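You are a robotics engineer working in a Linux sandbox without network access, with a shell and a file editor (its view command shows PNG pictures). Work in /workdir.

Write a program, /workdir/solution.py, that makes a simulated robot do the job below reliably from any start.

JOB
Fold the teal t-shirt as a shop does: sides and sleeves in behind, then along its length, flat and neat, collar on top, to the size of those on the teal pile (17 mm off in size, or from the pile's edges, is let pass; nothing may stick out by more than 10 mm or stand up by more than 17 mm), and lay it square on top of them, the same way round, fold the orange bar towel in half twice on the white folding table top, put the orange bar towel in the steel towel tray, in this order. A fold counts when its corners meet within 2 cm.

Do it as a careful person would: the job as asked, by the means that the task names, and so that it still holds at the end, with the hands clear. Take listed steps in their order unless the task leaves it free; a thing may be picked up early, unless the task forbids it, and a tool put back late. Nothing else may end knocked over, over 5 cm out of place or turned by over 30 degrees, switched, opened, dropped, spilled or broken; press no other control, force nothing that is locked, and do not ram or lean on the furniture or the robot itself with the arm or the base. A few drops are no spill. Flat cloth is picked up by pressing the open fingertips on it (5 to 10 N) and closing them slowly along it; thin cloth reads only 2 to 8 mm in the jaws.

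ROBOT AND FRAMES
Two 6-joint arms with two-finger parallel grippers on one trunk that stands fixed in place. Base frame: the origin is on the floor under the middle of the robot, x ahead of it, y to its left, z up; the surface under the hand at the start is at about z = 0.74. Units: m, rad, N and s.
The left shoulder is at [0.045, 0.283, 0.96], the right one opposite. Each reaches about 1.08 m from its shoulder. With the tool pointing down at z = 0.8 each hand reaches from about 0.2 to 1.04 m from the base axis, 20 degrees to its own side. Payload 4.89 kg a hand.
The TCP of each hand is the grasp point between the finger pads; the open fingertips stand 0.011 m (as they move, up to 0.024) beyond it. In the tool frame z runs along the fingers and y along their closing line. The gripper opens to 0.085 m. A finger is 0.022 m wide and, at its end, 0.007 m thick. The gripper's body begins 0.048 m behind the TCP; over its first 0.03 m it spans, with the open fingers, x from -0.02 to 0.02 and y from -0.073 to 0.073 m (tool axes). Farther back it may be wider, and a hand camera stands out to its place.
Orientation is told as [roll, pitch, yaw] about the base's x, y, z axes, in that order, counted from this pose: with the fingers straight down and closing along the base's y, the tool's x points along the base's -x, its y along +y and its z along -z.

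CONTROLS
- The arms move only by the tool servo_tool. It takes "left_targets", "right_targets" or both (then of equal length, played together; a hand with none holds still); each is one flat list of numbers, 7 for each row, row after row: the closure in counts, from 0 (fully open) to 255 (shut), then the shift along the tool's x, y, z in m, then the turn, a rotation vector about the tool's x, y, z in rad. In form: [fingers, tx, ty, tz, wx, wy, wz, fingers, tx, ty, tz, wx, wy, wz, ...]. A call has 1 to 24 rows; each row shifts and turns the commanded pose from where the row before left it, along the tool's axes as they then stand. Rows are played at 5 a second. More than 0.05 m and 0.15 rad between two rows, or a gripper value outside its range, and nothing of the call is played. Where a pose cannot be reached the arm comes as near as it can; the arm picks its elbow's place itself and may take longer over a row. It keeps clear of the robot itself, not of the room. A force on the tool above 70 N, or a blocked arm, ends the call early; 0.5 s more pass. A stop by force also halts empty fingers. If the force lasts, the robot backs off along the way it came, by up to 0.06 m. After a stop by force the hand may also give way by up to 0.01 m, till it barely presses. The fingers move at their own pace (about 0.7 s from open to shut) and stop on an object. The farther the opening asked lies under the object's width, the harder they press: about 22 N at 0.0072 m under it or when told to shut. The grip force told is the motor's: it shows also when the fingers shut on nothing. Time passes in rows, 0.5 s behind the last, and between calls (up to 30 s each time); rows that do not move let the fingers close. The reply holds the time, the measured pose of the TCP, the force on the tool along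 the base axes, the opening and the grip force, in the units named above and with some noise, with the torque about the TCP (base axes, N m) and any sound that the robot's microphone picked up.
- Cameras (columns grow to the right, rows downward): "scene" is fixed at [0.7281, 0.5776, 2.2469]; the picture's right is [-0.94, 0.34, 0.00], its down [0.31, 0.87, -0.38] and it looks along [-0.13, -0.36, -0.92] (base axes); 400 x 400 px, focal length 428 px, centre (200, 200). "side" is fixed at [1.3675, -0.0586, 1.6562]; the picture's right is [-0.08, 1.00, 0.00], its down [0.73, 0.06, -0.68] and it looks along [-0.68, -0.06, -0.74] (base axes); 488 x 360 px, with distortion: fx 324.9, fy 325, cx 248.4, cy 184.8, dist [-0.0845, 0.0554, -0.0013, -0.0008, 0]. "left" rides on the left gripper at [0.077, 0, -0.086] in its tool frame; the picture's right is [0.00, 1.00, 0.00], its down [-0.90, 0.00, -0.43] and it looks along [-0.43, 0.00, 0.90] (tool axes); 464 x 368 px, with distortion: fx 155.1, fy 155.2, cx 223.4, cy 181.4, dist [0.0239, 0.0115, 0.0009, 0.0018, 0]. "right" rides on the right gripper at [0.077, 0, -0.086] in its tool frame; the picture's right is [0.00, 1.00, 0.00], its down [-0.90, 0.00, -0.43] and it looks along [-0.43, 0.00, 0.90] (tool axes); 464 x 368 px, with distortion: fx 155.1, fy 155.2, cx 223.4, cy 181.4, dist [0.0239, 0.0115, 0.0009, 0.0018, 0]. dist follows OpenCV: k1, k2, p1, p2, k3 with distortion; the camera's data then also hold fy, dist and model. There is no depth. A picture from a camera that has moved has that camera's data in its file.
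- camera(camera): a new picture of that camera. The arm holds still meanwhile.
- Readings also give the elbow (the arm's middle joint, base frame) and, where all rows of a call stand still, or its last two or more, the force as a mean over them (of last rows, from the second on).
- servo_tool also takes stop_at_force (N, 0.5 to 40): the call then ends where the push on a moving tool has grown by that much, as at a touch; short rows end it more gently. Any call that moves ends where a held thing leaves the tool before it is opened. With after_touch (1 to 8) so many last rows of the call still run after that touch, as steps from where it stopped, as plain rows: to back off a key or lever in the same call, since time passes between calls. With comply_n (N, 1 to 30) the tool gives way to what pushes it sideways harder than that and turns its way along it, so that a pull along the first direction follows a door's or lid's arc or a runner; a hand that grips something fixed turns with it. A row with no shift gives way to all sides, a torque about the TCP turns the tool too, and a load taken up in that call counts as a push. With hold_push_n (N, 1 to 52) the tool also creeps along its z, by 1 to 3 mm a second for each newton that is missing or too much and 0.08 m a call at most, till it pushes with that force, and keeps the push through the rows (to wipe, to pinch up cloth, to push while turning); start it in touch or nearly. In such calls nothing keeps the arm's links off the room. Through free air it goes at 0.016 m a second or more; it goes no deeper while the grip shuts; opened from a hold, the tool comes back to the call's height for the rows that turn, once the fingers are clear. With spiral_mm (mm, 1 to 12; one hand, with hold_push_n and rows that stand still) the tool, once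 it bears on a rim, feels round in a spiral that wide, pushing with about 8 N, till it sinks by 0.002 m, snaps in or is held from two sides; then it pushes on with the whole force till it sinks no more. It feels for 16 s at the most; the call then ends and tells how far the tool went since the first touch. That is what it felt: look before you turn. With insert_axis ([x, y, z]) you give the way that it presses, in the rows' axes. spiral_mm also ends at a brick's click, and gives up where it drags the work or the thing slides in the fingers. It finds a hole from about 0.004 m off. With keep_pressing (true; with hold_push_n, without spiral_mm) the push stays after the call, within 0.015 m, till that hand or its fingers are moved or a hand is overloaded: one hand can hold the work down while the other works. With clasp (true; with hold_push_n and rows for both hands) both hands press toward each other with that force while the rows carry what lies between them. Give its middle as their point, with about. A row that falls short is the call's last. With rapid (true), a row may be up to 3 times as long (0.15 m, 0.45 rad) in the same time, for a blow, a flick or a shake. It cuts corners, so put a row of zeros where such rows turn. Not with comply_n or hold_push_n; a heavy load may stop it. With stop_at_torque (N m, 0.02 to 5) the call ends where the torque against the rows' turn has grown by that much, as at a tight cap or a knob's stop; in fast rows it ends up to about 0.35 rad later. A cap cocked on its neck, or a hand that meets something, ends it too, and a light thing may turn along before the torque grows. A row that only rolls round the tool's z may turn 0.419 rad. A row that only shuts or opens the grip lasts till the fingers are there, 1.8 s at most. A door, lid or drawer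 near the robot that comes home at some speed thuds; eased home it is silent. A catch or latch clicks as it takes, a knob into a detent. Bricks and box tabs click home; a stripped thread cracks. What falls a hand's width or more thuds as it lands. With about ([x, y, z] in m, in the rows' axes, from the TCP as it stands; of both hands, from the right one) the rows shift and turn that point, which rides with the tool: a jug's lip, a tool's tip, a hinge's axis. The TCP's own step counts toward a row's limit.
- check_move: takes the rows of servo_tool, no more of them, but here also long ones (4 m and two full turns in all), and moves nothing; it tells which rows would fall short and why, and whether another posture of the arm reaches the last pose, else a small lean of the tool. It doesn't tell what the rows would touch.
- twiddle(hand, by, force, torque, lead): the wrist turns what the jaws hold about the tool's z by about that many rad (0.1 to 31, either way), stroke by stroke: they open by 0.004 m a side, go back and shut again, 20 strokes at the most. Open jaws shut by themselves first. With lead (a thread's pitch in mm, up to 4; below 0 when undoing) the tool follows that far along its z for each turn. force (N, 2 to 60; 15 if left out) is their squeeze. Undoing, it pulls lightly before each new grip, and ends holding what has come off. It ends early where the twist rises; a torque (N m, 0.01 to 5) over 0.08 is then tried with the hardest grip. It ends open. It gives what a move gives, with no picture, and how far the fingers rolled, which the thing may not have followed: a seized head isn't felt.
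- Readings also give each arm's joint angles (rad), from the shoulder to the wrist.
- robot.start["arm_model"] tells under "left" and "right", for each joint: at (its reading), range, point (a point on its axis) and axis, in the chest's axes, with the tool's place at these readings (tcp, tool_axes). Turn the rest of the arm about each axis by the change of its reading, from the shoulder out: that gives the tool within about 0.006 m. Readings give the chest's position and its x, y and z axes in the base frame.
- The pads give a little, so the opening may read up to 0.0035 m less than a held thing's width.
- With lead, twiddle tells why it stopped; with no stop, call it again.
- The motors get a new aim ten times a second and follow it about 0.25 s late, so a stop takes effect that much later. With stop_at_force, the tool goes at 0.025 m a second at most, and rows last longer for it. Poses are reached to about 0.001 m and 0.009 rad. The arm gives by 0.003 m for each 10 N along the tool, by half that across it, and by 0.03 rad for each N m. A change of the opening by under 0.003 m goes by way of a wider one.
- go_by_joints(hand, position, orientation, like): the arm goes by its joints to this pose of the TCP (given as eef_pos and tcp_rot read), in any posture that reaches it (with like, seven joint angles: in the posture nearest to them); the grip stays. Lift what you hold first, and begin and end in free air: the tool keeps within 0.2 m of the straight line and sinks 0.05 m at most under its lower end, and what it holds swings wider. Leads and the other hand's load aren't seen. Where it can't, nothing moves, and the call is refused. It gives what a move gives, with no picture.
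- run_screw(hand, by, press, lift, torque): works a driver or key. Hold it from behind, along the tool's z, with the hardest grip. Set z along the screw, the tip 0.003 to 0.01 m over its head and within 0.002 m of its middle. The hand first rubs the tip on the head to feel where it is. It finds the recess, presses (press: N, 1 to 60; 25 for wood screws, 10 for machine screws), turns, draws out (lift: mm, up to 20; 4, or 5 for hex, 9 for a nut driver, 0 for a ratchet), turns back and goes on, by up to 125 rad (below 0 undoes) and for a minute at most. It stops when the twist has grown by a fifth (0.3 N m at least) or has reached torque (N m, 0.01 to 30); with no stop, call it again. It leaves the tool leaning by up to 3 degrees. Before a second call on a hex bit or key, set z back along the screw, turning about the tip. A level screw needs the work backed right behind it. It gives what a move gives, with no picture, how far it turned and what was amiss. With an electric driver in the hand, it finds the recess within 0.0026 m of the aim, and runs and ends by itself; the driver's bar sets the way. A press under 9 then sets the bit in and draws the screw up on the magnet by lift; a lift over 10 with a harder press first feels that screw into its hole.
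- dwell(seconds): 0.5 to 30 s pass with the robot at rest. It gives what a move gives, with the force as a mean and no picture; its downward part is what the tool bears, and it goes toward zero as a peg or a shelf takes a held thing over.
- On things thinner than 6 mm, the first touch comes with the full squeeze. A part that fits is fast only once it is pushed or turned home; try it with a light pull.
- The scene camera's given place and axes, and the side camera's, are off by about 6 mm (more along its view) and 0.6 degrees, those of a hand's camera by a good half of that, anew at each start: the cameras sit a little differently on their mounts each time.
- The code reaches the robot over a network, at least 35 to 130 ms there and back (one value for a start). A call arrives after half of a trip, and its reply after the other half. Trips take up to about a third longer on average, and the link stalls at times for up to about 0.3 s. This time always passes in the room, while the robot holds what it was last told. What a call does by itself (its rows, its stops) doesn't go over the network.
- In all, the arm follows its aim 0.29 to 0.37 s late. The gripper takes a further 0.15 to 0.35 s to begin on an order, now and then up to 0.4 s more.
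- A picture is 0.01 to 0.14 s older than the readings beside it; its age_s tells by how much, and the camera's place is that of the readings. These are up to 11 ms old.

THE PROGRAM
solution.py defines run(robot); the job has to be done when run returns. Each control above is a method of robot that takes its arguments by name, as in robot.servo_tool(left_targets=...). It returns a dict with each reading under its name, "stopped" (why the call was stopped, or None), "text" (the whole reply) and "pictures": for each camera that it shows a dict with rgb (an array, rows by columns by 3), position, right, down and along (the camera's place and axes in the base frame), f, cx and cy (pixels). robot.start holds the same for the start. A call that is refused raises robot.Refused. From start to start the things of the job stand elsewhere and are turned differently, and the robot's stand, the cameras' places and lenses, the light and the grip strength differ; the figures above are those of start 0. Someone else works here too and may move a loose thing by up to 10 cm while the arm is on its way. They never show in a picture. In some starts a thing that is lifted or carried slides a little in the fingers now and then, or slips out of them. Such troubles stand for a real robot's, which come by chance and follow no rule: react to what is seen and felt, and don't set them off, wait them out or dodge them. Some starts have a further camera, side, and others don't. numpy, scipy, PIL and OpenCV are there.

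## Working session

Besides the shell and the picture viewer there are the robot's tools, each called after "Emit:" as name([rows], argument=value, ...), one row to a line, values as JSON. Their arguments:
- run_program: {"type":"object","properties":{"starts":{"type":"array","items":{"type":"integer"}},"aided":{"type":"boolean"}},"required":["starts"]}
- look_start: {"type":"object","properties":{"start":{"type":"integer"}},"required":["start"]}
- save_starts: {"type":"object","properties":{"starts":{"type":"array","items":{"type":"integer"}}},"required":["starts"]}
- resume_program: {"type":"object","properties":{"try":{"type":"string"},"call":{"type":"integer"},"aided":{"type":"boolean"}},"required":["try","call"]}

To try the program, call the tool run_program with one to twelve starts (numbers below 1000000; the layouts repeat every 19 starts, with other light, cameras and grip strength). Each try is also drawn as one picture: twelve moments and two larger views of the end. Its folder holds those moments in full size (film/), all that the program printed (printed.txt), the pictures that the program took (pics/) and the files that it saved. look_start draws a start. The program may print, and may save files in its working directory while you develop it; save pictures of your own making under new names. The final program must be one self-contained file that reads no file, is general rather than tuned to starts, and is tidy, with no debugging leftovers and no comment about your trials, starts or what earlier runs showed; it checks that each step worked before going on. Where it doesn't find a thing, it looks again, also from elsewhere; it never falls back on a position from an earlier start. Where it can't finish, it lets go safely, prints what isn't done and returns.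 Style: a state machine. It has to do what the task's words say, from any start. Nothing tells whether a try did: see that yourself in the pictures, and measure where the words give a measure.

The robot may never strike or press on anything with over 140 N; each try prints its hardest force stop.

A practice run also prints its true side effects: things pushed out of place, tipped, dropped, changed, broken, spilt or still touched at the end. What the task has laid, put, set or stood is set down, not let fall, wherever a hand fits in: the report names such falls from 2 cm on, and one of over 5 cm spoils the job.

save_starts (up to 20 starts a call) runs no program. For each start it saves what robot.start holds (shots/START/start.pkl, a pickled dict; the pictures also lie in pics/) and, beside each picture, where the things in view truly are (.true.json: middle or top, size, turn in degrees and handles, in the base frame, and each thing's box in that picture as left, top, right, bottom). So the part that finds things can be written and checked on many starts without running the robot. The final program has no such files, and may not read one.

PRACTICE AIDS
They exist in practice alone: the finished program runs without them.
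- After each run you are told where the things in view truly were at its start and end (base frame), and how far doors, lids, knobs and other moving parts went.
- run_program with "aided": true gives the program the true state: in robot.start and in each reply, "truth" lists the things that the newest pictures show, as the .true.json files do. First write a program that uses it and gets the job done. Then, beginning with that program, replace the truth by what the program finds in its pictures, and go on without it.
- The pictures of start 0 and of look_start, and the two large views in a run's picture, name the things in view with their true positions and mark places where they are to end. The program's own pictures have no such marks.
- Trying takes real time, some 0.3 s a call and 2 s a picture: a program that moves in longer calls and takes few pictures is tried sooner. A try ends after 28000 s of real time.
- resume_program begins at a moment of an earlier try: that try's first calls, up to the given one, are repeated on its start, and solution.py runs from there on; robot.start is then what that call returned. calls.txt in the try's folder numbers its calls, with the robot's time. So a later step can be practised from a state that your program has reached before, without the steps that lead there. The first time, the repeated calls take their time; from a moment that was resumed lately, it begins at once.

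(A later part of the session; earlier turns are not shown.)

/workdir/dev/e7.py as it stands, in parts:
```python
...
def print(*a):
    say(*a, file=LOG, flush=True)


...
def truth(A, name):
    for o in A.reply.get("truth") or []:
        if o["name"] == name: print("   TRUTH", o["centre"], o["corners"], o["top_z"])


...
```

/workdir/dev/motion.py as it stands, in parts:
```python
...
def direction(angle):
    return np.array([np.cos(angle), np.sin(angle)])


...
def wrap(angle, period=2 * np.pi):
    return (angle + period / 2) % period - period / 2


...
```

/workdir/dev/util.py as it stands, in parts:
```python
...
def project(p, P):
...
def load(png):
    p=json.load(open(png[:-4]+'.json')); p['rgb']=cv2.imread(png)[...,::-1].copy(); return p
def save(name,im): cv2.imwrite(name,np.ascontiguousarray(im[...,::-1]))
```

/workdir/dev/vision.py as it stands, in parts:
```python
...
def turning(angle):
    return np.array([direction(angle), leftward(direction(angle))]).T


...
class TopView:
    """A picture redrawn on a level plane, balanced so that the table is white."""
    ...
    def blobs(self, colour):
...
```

```bash
cd /workdir; cat dev/util.py; cat dev/mont.py; cat dev/mock.py; cat dev/t4.py; cat runs/009_start190/truth.json
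```

```text
import numpy as np, cv2, pickle, json
def project(p, P):
    d=P-np.asarray(p['position'])
    x=d@np.asarray(p['right']); y=d@np.asarray(p['down']); z=d@np.asarray(p['along'])
    z=np.where(z>1e-3,z,np.nan)
    x=x/z;y=y/z
    if p.get('dist') is not None:
        k1,k2,p1,p2,k3=p['dist']; r2=x*x+y*y
        g=1+k1*r2+k2*r2*r2+k3*r2**3
        x,y=x*g+2*p1*x*y+p2*(r2+2*x*x), y*g+p1*(r2+2*y*y)+2*p2*x*y
    return p['f']*x+p['cx'], p.get('fy',p['f'])*y+p['cy']
def ortho(p,x0,x1,y0,y1,z=0.742,res=0.001):
    # rows: x increasing downward ; cols: y increasing to right
    xs=np.arange(x0,x1,res); ys=np.arange(y0,y1,res)
    X,Y=np.meshgrid(xs,ys,indexing='ij')
    u,v=project(p,np.stack([X,Y,np.full_like(X,z)],-1))
    u=np.nan_to_num(u,nan=-10); v=np.nan_to_num(v,nan=-10)
    return cv2.remap(p['rgb'],(u-0.5).astype(np.float32),(v-0.5).astype(np.float32),cv2.INTER_CUBIC)
def grid(im,x0,y0,res=0.001,step=0.05):
    im=im.copy()
    H,W=im.shape[:2]
    ov=im.copy()
    for k in range(int(np.ceil(x0/step)),int((x0+H*res)/step)+1):
        r=int(round((k*step-x0)/res)); cv2.line(ov,(0,r),(W,r),(255,0,0),1); cv2.putText(im,f'{k*step:.2f}',(2,r-2),0,0.35,(255,0,0),1);cv2.putText(ov,f'{k*step:.2f}',(2,r-2),0,0.35,(255,0,0),1)
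    for k in range(int(np.ceil(y0/step)),int((y0+W*res)/step)+1):
        c=int(round((k*step-y0)/res)); cv2.line(ov,(c,0),(c,H),(255,0,0),1); cv2.putText(im,f'{k*step:.2f}',(c+2,10),0,0.35,(255,0,0),1);cv2.putText(ov,f'{k*step:.2f}',(c+2,10),0,0.35,(255,0,0),1)
    return cv2.addWeighted(im,0.75,ov,0.25,0)
def load(png):
    p=json.load(open(png[:-4]+'.json')); p['rgb']=cv2.imread(png)[...,::-1].copy(); return p
def save(name,im): cv2.imwrite(name,np.ascontiguousarray(im[...,::-1]))
import sys, glob, cv2, numpy as np, os
# usage: mont.py out cols scale files...
out=sys.argv[1]; cols=int(sys.argv[2]); sc=float(sys.argv[3]); files=sys.argv[4:]
ims=[]
for f in files:
    im=cv2.imread(f); 
    c=np.zeros((int(400*sc),int(488*sc),3),np.uint8)
    k=min(c.shape[0]/im.shape[0],c.shape[1]/im.shape[1])
    im=cv2.resize(im,None,fx=k,fy=k,interpolation=cv2.INTER_CUBIC if k>1 else cv2.INTER_AREA)[:c.shape[0],:c.shape[1]]
    c[:im.shape[0],:im.shape[1]]=im
    cv2.putText(c,os.path.basename(f)[:-4],(4,14),0,0.5,(0,255,255),1); ims.append(c)
while len(ims)%cols: ims.append(np.zeros_like(ims[0]))
cv2.imwrite(out,np.vstack([np.hstack(ims[i:i+cols]) for i in range(0,len(ims),cols)]))
"""kinematic mock: flat drawing of things, no cloth physics; checks rows and code paths"""
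import sys,pickle,json,runpy,time; sys.path.insert(0,'dev')
import numpy as np, cv2
from scipy.spatial.transform import Rotation as Rot
import motion as M
class Refused(Exception): pass
class Mock:
    Refused=Refused
    def __init__(s,n):
        s.start=pickle.load(open(f'shots/{n}/start.pkl','rb'))
        from tmpl import truth
        s.T=truth(n); s.start['truth']=list(s.T.values()); s.t=0
        s.p={h:np.array(s.start[h+'_eef_pos']) for h in M.HANDS}; s.R={h:M.TOOL_DOWN.copy() for h in M.HANDS}; s.g={h:0 for h in M.HANDS}; s.calls=0
    def reply(s):
        r=dict(time=s.t,stopped=None,text='',pictures={},truth=[])
        for h in M.HANDS:
            r[h+'_eef_pos']=s.p[h].tolist(); r[h+'_tcp_rot']=Rot.from_matrix(s.R[h]@M.TOOL_DOWN).as_euler('xyz').tolist()
            r[h+'_grip_width']=max(0.005,0.085*(1-s.g[h]/255)); r[h+'_grip_force']=0; r[h+'_wrist_force']=[0,0,0]
        return r
    def servo_tool(s,left_targets=None,right_targets=None,**o):
        rows={h:np.reshape(v,(-1,7)) for h,v in zip(M.HANDS,(left_targets,right_targets)) if v is not None}
        n=len(next(iter(rows.values()))); assert 1<=n<=24 and all(len(v)==n for v in rows.values())
        for i in range(n):
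            for h,v in rows.items():
                r=v[i]
                if np.linalg.norm(r[1:4])>0.05 or np.linalg.norm(r[4:])>0.15: raise Refused(f'row {i} {r}')
                s.p[h]=s.p[h]+s.R[h]@r[1:4]; s.R[h]=s.R[h]@Rot.from_rotvec(r[4:]).as_matrix(); s.g[h]=r[0]
            P={h:M.posture(h,(s.p[h]+M.TIP*s.R[h][:,2])[None],s.R[h][None]) for h in M.HANDS}
            g=M.gaps(P['left'][0],P['right'][0]).min()
            if g<0.033 or min(P[h][1][0] for h in M.HANDS)<0.006: print('MOCK tight',g,[P[h][1] for h in M.HANDS])
        s.t+=0.2*n+0.5; s.calls+=1
        return s.reply()
    def dwell(s,seconds): s.t+=seconds; return s.reply()
    def camera(s,camera):
        r=s.reply(); r['pictures'][camera]=s.start['pictures'].get(camera); return r
import sys; sys.path.insert(0,'dev')
from mock import *
G=runpy.run_path('solution.py'); G=G['run'].__globals__
def dense(shape,org,ang):
    pts=np.vstack([np.linspace(a,b,max(2,int(np.linalg.norm(b-a)/0.003))) for a,b in zip(shape,np.roll(shape,-1,0))])
    return org+pts@G['turning'](ang).T
real=G['survey']
for n in eval(sys.argv[1]):
    m=Mock(n); T=m.T; C=np.array(T['teal t-shirt']['corners'])[:,:2]; hem=C[2:].mean(0); u=M.unit(C[:2].mean(0)-hem); ang=M.heading(u)
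    pile=np.array(T['towel tray']['top'][:2]); sg=-np.sign(M.leftward(u)@(pile-hem)); o=sg*M.leftward(u)
    F,D=G['FLAT_SIDE'],G['FOLDED_SIDE']; ss=G['shirt_shape']; bs=G['box_shape']
    seq={'teal':iter([None,dense(ss(F,F),hem,ang),dense(ss(*[D,F][::int(sg)]),hem+0.1*o,ang),dense(ss(D,D),hem+0.1*o,ang),None]),'orange':iter([(0.336,0.258),(0.336,0.258),(0.336,0.129),(0.168,0.129),(0.168,0.129)])}
    def survey(A,hand,centre,colour,z,height,yaws=(-np.pi/2,np.pi/2)):
        A.park([M.other(hand)])
        for yaw in yaws:
            xy=centre+M.direction(yaw)*(0.077-0.13*height)
            A.go({hand:[A.changed(hand,M.UP*max(0,0.88-A.at[hand][2])),M.pose(xy,z+height-0.11,yaw,M.OPEN)]})
        x=next(seq[colour])
        return dense(bs(*x),centre,0.1) if colour=='orange' else x
    G['survey']=survey
    t=time.time(); G['run'](m); print('START',n,'calls',m.calls,'sim %.0f cpu %.0f'%(m.t,time.time()-t))
{"teal t-shirt": {"name": "teal t-shirt", "centre": [0.689, 0.049, 0.742], "corners": [[0.552, 0.291, 0.743], [0.596, -0.212, 0.743], [0.934, -0.096, 0.742], [0.905, 0.236, 0.742]], "top_z": 0.748}, "orange bar towel": {"name": "orange bar towel", "centre": [0.773, -0.39, 0.741], "corners": [[0.598, -0.508, 0.742], [0.933, -0.53, 0.741], [0.949, -0.271, 0.741], [0.615, -0.251, 0.742]], "top_z": 0.75}, "white folding table top": {"name": "white folding table top", "top": [0.62, 0.05, 0.74], "size": [1.29, 0.69], "yaw": 90.0}, "towel tray": {"name": "towel tray", "top": [0.432, 0.435, 0.744], "size": [0.229, 0.189], "yaw": -90.0}, "folded teal t-shirt": {"name": "folded teal t-shirt", "centre": [0.741, 0.411, 0.771], "size": [0.189, 0.229, 0.021], "yaw": 119.0, "tilt": 0, "foot_top_z": [0.761, 0.782]}, "low": {"name": "folded teal t-shirt", "centre": [0.738, 0.423, 0.75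], "size": [0.189, 0.229, 0.021], "yaw": 116.0, "tilt": 0, "foot_top_z": [0.738, 0.762]}, "steel towel tray": {"name": "steel towel tray", "centre": [0.432, 0.435, 0.75], "size": [0.235, 0.195, 0.02], "yaw": -90.0, "tilt": 0, "foot_top_z": [0.74, 0.76]}}
```

```bash
cd /workdir; python dev/mont.py dev/o.png 4 1.0 runs/009_start190/pics/00[2-7]*.png runs/009_start190/pics/01*.png runs/009_start190/pics/020*.png runs/009_start191/pics/00[2-7]*.png runs/009_start191/pics/01*.png runs/009_start191/pics/02*.png
```

```text
(no output)
```

View /workdir/dev/o.png

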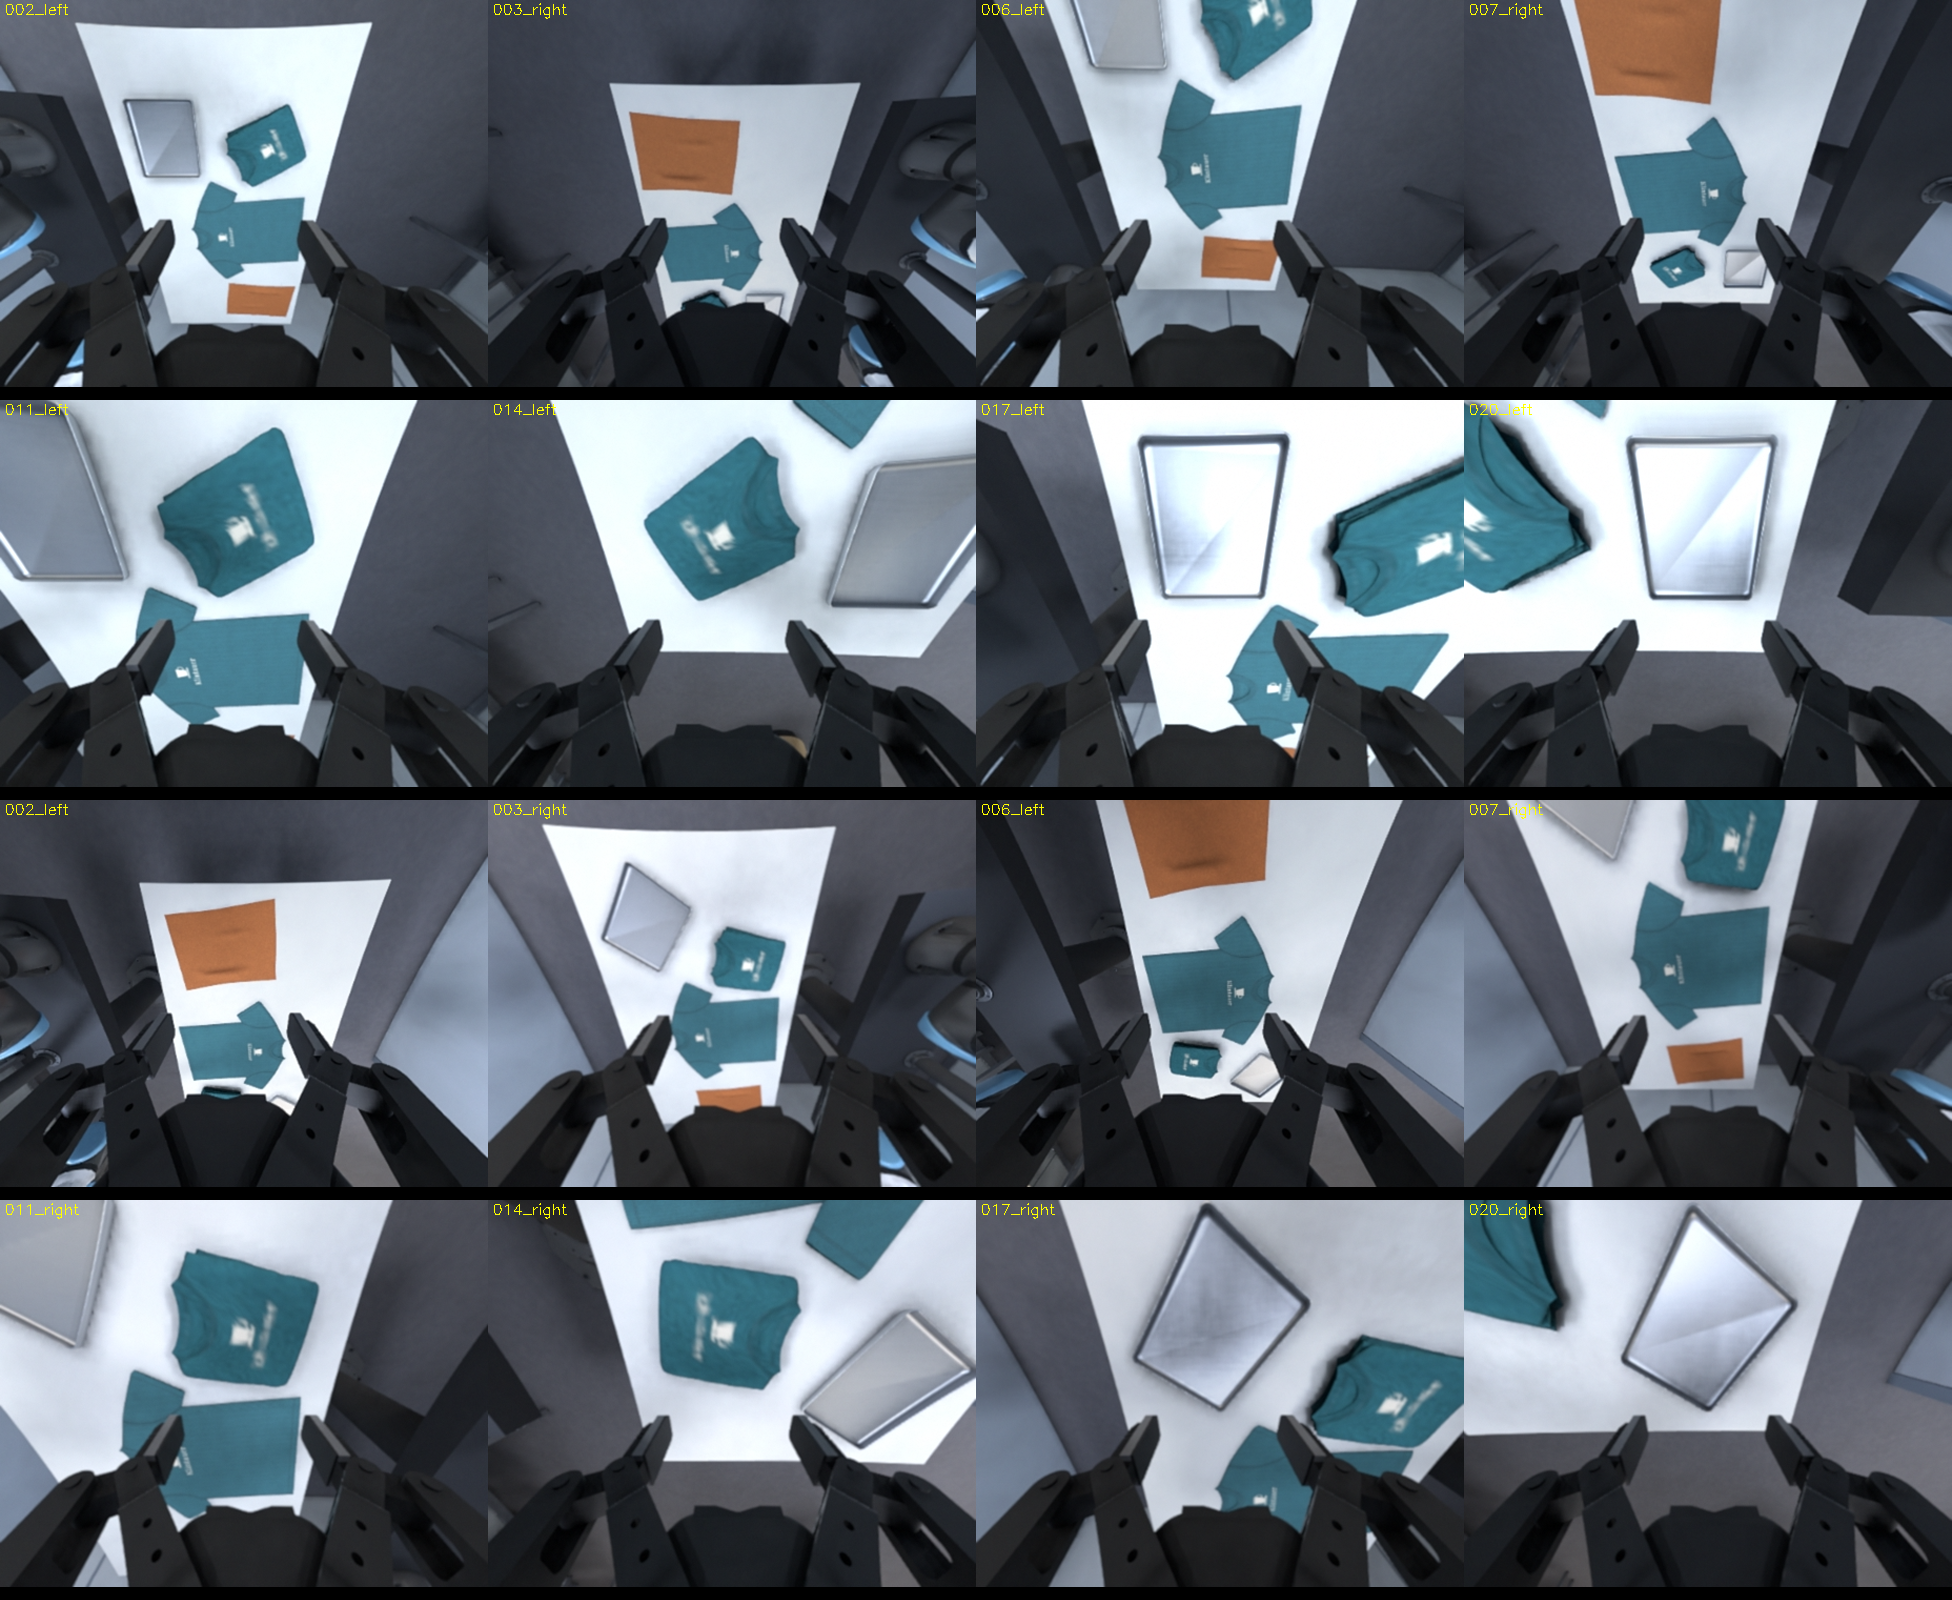

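```bash
cd /workdir; cat > dev/p1.py <<'EOF'
import sys,glob,json; sys.path.insert(0,'dev')
from util import *
def warp(p,c,ang,z,half=0.17,res=0.001):
    g=np.arange(-half,half,res); A,B=np.meshgrid(g,g)
    ca,sa=np.cos(ang),np.sin(ang)
    P=np.stack([c[0]+ca*A-sa*B,c[1]+sa*A+ca*B,np.full_like(A,z)],-1)
    u,v=project(p,P)
    return cv2.remap(p['rgb'],(u-0.5).astype(np.float32),(v-0.5).astype(np.float32),cv2.INTER_CUBIC)
if __name__=='__main__':
  rows=[]
  for kind in (0,1):
    ims=[]
    for s in range(190,202):
        d=f'runs/009_start{s}'; T=json.load(open(d+'/truth.json')); F=sorted(glob.glob(d+'/pics/*.png'))[-4:]
        for f in F[2*kind:2*kind+2]:
            if kind==0:
                o=T['folded teal t-shirt']; im=warp(load(f),o['centre'],np.radians(o['yaw']+90),0.78,0.15); a,b=114.5,94.5
            else:
                o=T['steel towel tray']; im=warp(load(f),o['centre'],np.radians(o['yaw']),0.76,0.15); a,b=117.5,97.5
            cv2.rectangle(im,(int(150-a),int(150-b)),(int(150+a),int(150+b)),(255,0,0),1); ims.append(im)
    save(f'dev/o{kind}.png',np.vstack([np.hstack(ims[i:i+6]) for i in range(0,24,6)]))
EOF
python dev/p1.py
```

```text
Traceback (most recent call last):
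  File "/workdir/dev/p1.py", line 19, in <module>
    o=T['steel towel tray']; im=warp(load(f),o['centre'],np.radians(o['yaw']),0.76,0.15); a,b=117.5,97.5
      ~^^^^^^^^^^^^^^^^^^^^
KeyError: 'steel towel tray'
```

View /workdir/dev/o0.png

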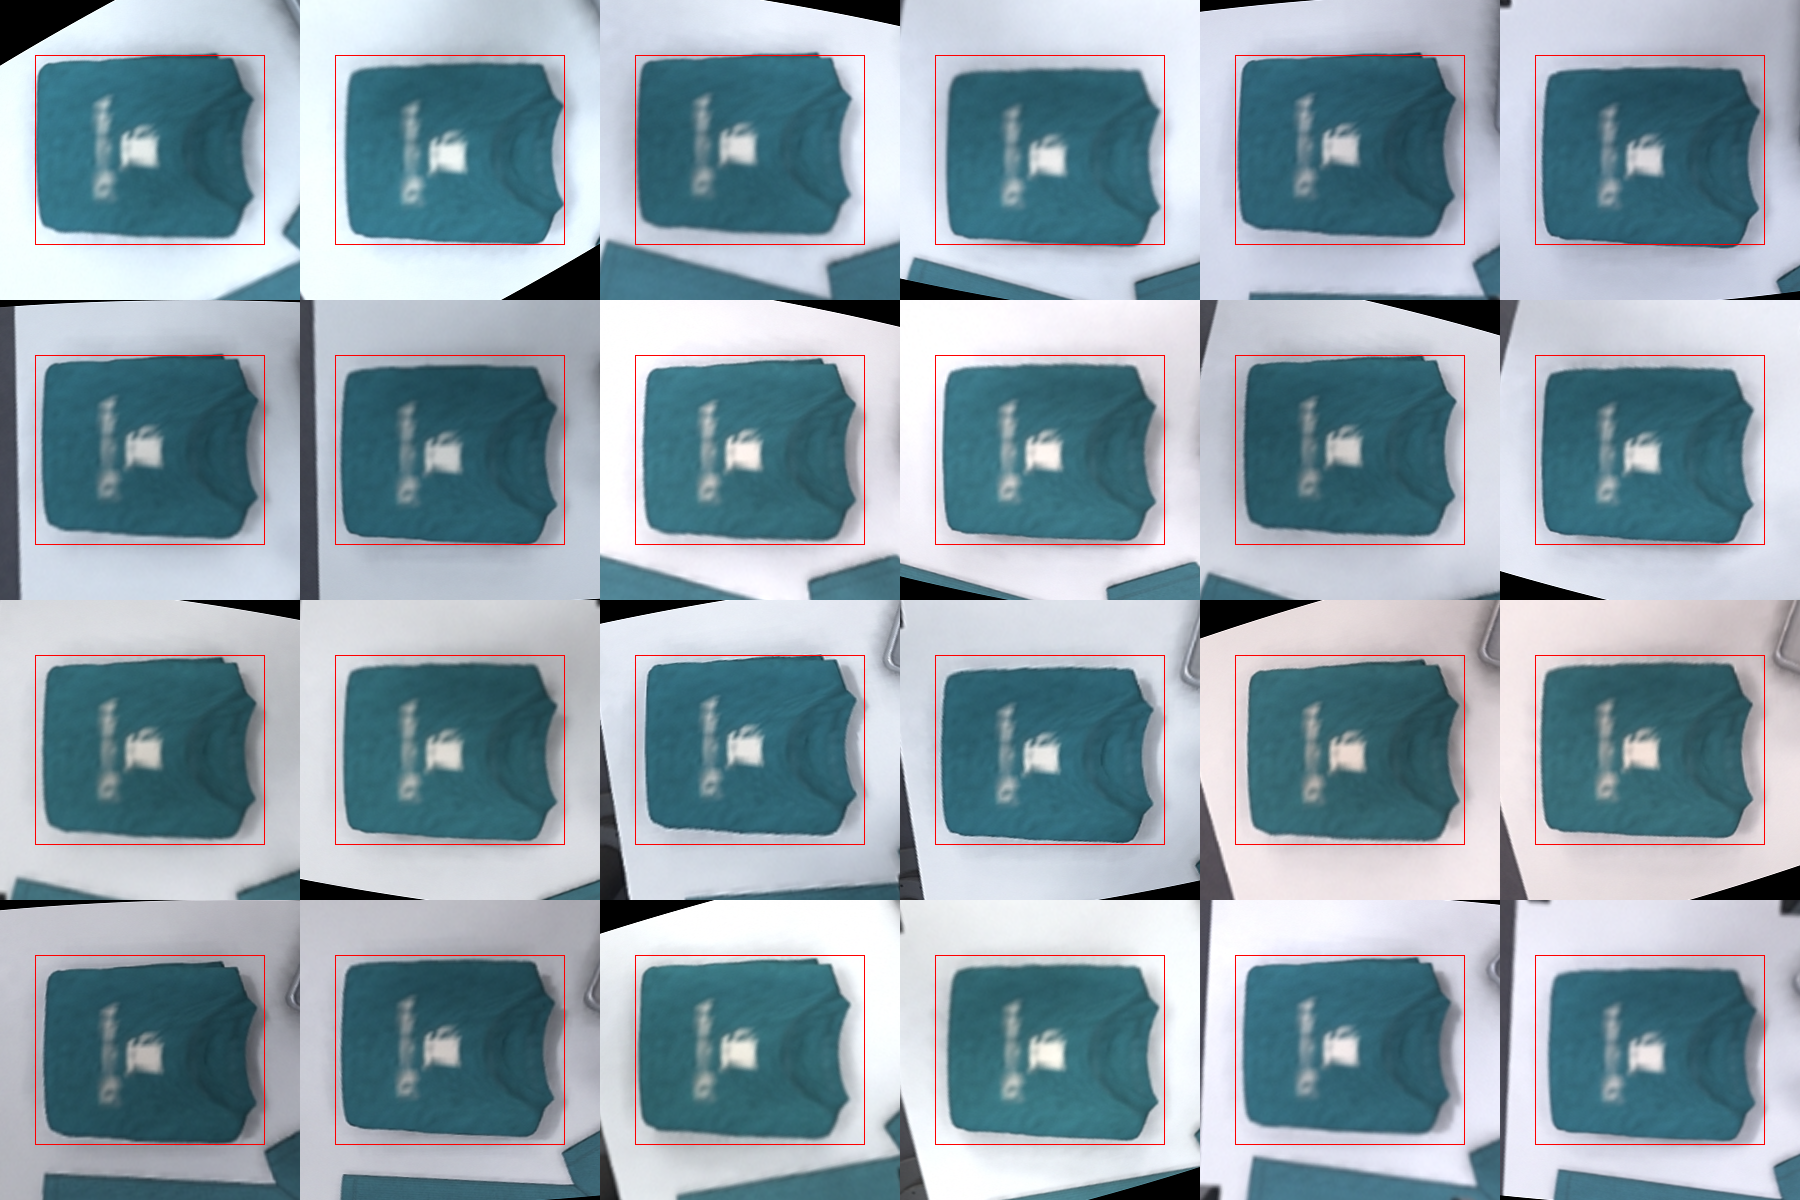

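View /workdir/dev/o1.png

```text
The path /workdir/dev/o1.png does not exist. Please provide a valid path.
```

```bash
cd /workdir; sed -i "s/o=T\['steel towel tray'\]; im=warp(load(f),o\['centre'\]/o=T['towel tray']; im=warp(load(f),o['top']/" dev/p1.py; python dev/p1.py
cat > dev/p2.py <<'EOF'
import sys,glob,json; sys.path.insert(0,'dev')
from util import load,save
exec(open('dev/motion.py').read()+open('dev/vision.py').read())
R=[]
for s in range(190,202):
    d=f'runs/009_start{s}'; T=json.load(open(d+'/truth.json')); F=sorted(glob.glob(d+'/pics/*.png'))[-4:]
    o=T['folded teal t-shirt']; c=np.array(o['centre'][:2]); a=np.radians(o['yaw']+90)
    B=[min(TopView(load(f),c,0.2,0.772).blobs('teal'),key=lambda b:np.linalg.norm(b.centre-c)) for f in F[:2]]
    mid=np.mean([b.centre for b in B],0)
    P=(np.vstack([b.points-b.centre+mid for b in B])-c)@turning(a)
    print(s,np.round((mid-c)@turning(a),4),[round(b.area,4) for b in B],P.min(0).round(3),P.max(0).round(3), np.round((np.array(T['low']['centre'][:2])-c)@turning(a),3),T['low']['yaw']-o['yaw'])
    R.append(P)
P=np.vstack(R); th=np.degrees(np.arctan2(P[:,1],P[:,0])); r=np.hypot(*P.T)
M=np.array([np.median(r[np.abs(wrap(th-t,360))<0.7])*direction(np.radians(t)) for t in np.arange(-180,180,1.0)])
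poly=cv2.approxPolyDP((M*1000).astype(np.float32),1.6,True)[:,0]/1000
print(np.round(poly,3).tolist())
im=np.full((900,900,3),255,np.uint8)
for p in P: im[int(450+p[1]*3000),int(450+p[0]*3000)]=0
cv2.polylines(im,[(450+poly*3000).astype(np.int32)],True,(255,0,0),1); save('dev/o0.png',im)
EOF
python dev/p2.py
```

```text
190 [-0.0033 -0.0006] [0.0382, 0.038] [-0.113 -0.096] [0.111 0.093] [-0.003 -0.012] -3.0
191 [-0.0042 -0.0002] [0.0368, 0.0362] [-0.112 -0.093] [0.107 0.093] [-0.002 -0.013] -3.0
192 [-0.0042  0.0004] [0.038, 0.0375] [-0.114 -0.094] [0.109 0.095] [ 0.002 -0.006] -2.0Traceback (most recent call last):
  File "/workdir/dev/p2.py", line 11, in <module>
    print(s,np.round((mid-c)@turning(a),4),[round(b.area,4) for b in B],P.min(0).round(3),P.max(0).round(3), np.round((np.array(T['low']['centre'][:2])-c)@turning(a),3),T['low']['yaw']-o['yaw'])
                                                                                                                                ~^^^^^^^
KeyError: 'low'
```

View /workdir/dev/o1.png

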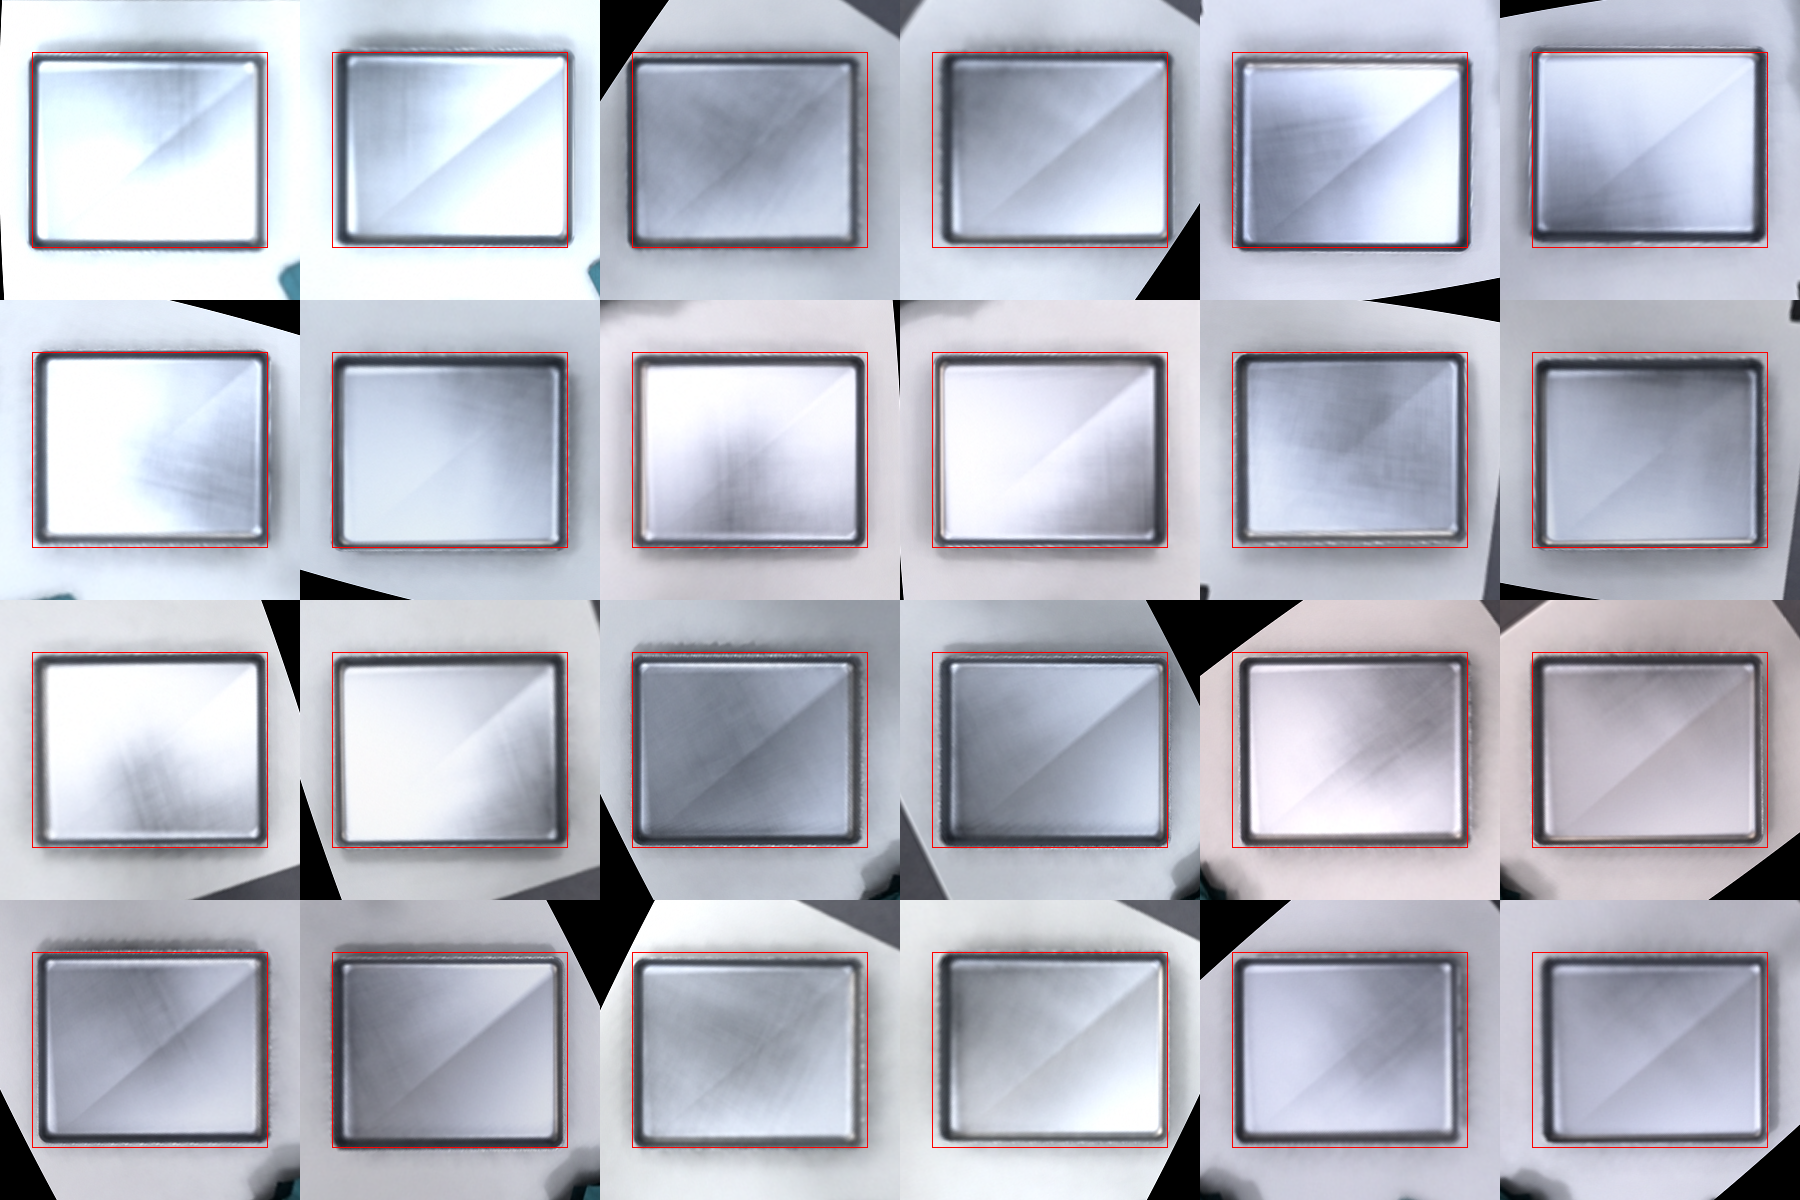

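```bash
cd /workdir; sed -i "s/, np.round((np.array(T\['low'\].*$/)/" dev/p2.py; python dev/p2.py; cat dev/v2.py; ls runs | grep 006; python dev/v2.py 006 "[0,1,2,4,6,7,8,9,10,12,13,14]" 10
```

```text
190 [-0.0033 -0.0006] [0.0382, 0.038] [-0.113 -0.096] [0.111 0.093]
191 [-0.0042 -0.0002] [0.0368, 0.0362] [-0.112 -0.093] [0.107 0.093]
192 [-0.0042  0.0004] [0.038, 0.0375] [-0.114 -0.094] [0.109 0.095]
193 [-0.0033 -0.0002] [0.0376, 0.0371] [-0.112 -0.094] [0.109 0.094]
194 [-0.0034  0.0006] [0.0365, 0.0361] [-0.111 -0.093] [0.108 0.093]
195 [-0.0041 -0.0004] [0.0361, 0.0355] [-0.111 -0.093] [0.106 0.092]
196 [-0.003  -0.0006] [0.0365, 0.0362] [-0.111 -0.094] [0.108 0.092]
197 [-0.0039 -0.0005] [0.0362, 0.0358] [-0.111 -0.094] [0.107 0.092]
198 [-0.0028  0.0003] [0.0361, 0.0356] [-0.109 -0.094] [0.108 0.092]
199 [-0.0037 -0.0003] [0.0368, 0.0362] [-0.111 -0.094] [0.108 0.092]
200 [-0.0041 -0.0004] [0.0359, 0.0353] [-0.111 -0.093] [0.106 0.092]
201 [-0.0031 -0.0006] [0.0345, 0.0341] [-0.108 -0.091] [0.105 0.089]
[[-0.10400000214576721, -0.07800000160932541], [-0.0989999994635582, -0.08299999684095383], [-0.0860000029206276, -0.0860000029206276], [0.017999999225139618, -0.09099999815225601], [0.0689999982714653, -0.09099999815225601], [0.08699999749660492, -0.08699999749660492], [0.09799999743700027, -0.05900000035762787], [0.10700000077486038, -0.04500000178813934], [0.0989999994635582, -0.023000000044703484], [0.09600000083446503, -0.003000000026077032], [0.0989999994635582, 0.02500000037252903], [0.10700000077486038, 0.052000001072883606], [0.09799999743700027, 0.06400000303983688], [0.08900000154972076, 0.0860000029206276], [0.08399999886751175, 0.09000000357627869], [0.07199999690055847, 0.09200000017881393], [-0.014000000432133675, 0.08900000154972076], [-0.08699999749660492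, 0.08399999886751175], [-0.10300000011920929, 0.07699999958276749], [-0.1080000028014183, 0.06199999898672104], [-0.10999999940395355, 0.00800000037997961], [-0.1080000028014183, -0.05299999937415123]]
import sys,glob,re; sys.path.insert(0,'dev')
from tmpl import *
def ptruth(run,s):
    T=truth(s%19 if s not in (3,) else 3)
    return T
run=sys.argv[1]; ims=[]
for s in eval(sys.argv[2]):
    T=truth(s); p=T['folded teal t-shirt']; a=np.radians(p['yaw']-90); pu=-np.array([np.cos(a),np.sin(a)])
    h='left' if p['centre'][1]>0 else 'right'
    f=sorted(glob.glob(f'runs/{run}_start{s}/pics/*_{h}.png'))[int(sys.argv[3])]
    im,ok=warp(load(f),np.array(p['centre'][:2]),pu,-0.15,0.15,0.13,0.8,0.001)
    im=np.ascontiguousarray(im.clip(0,255).astype(np.uint8))
    c=lambda s,t:(int((t+0.13)/0.001),int((0.15-s)/0.001))
    cv2.rectangle(im,c(0.1145,-0.0945),c(-0.1145,0.0945),(255,0,0),1); cv2.putText(im,str(s),(4,16),0,0.6,(255,0,0),2)
    ims.append(im)
while len(ims)%6: ims.append(ims[0]*0)
save('dev/o.png',np.vstack([np.hstack(ims[i:i+6]) for i in range(0,len(ims),6)]))
006_start0
006_start1
006_start10
006_start12
006_start13
006_start14
006_start2
006_start4
006_start6
006_start7
006_start8
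006_start9
```

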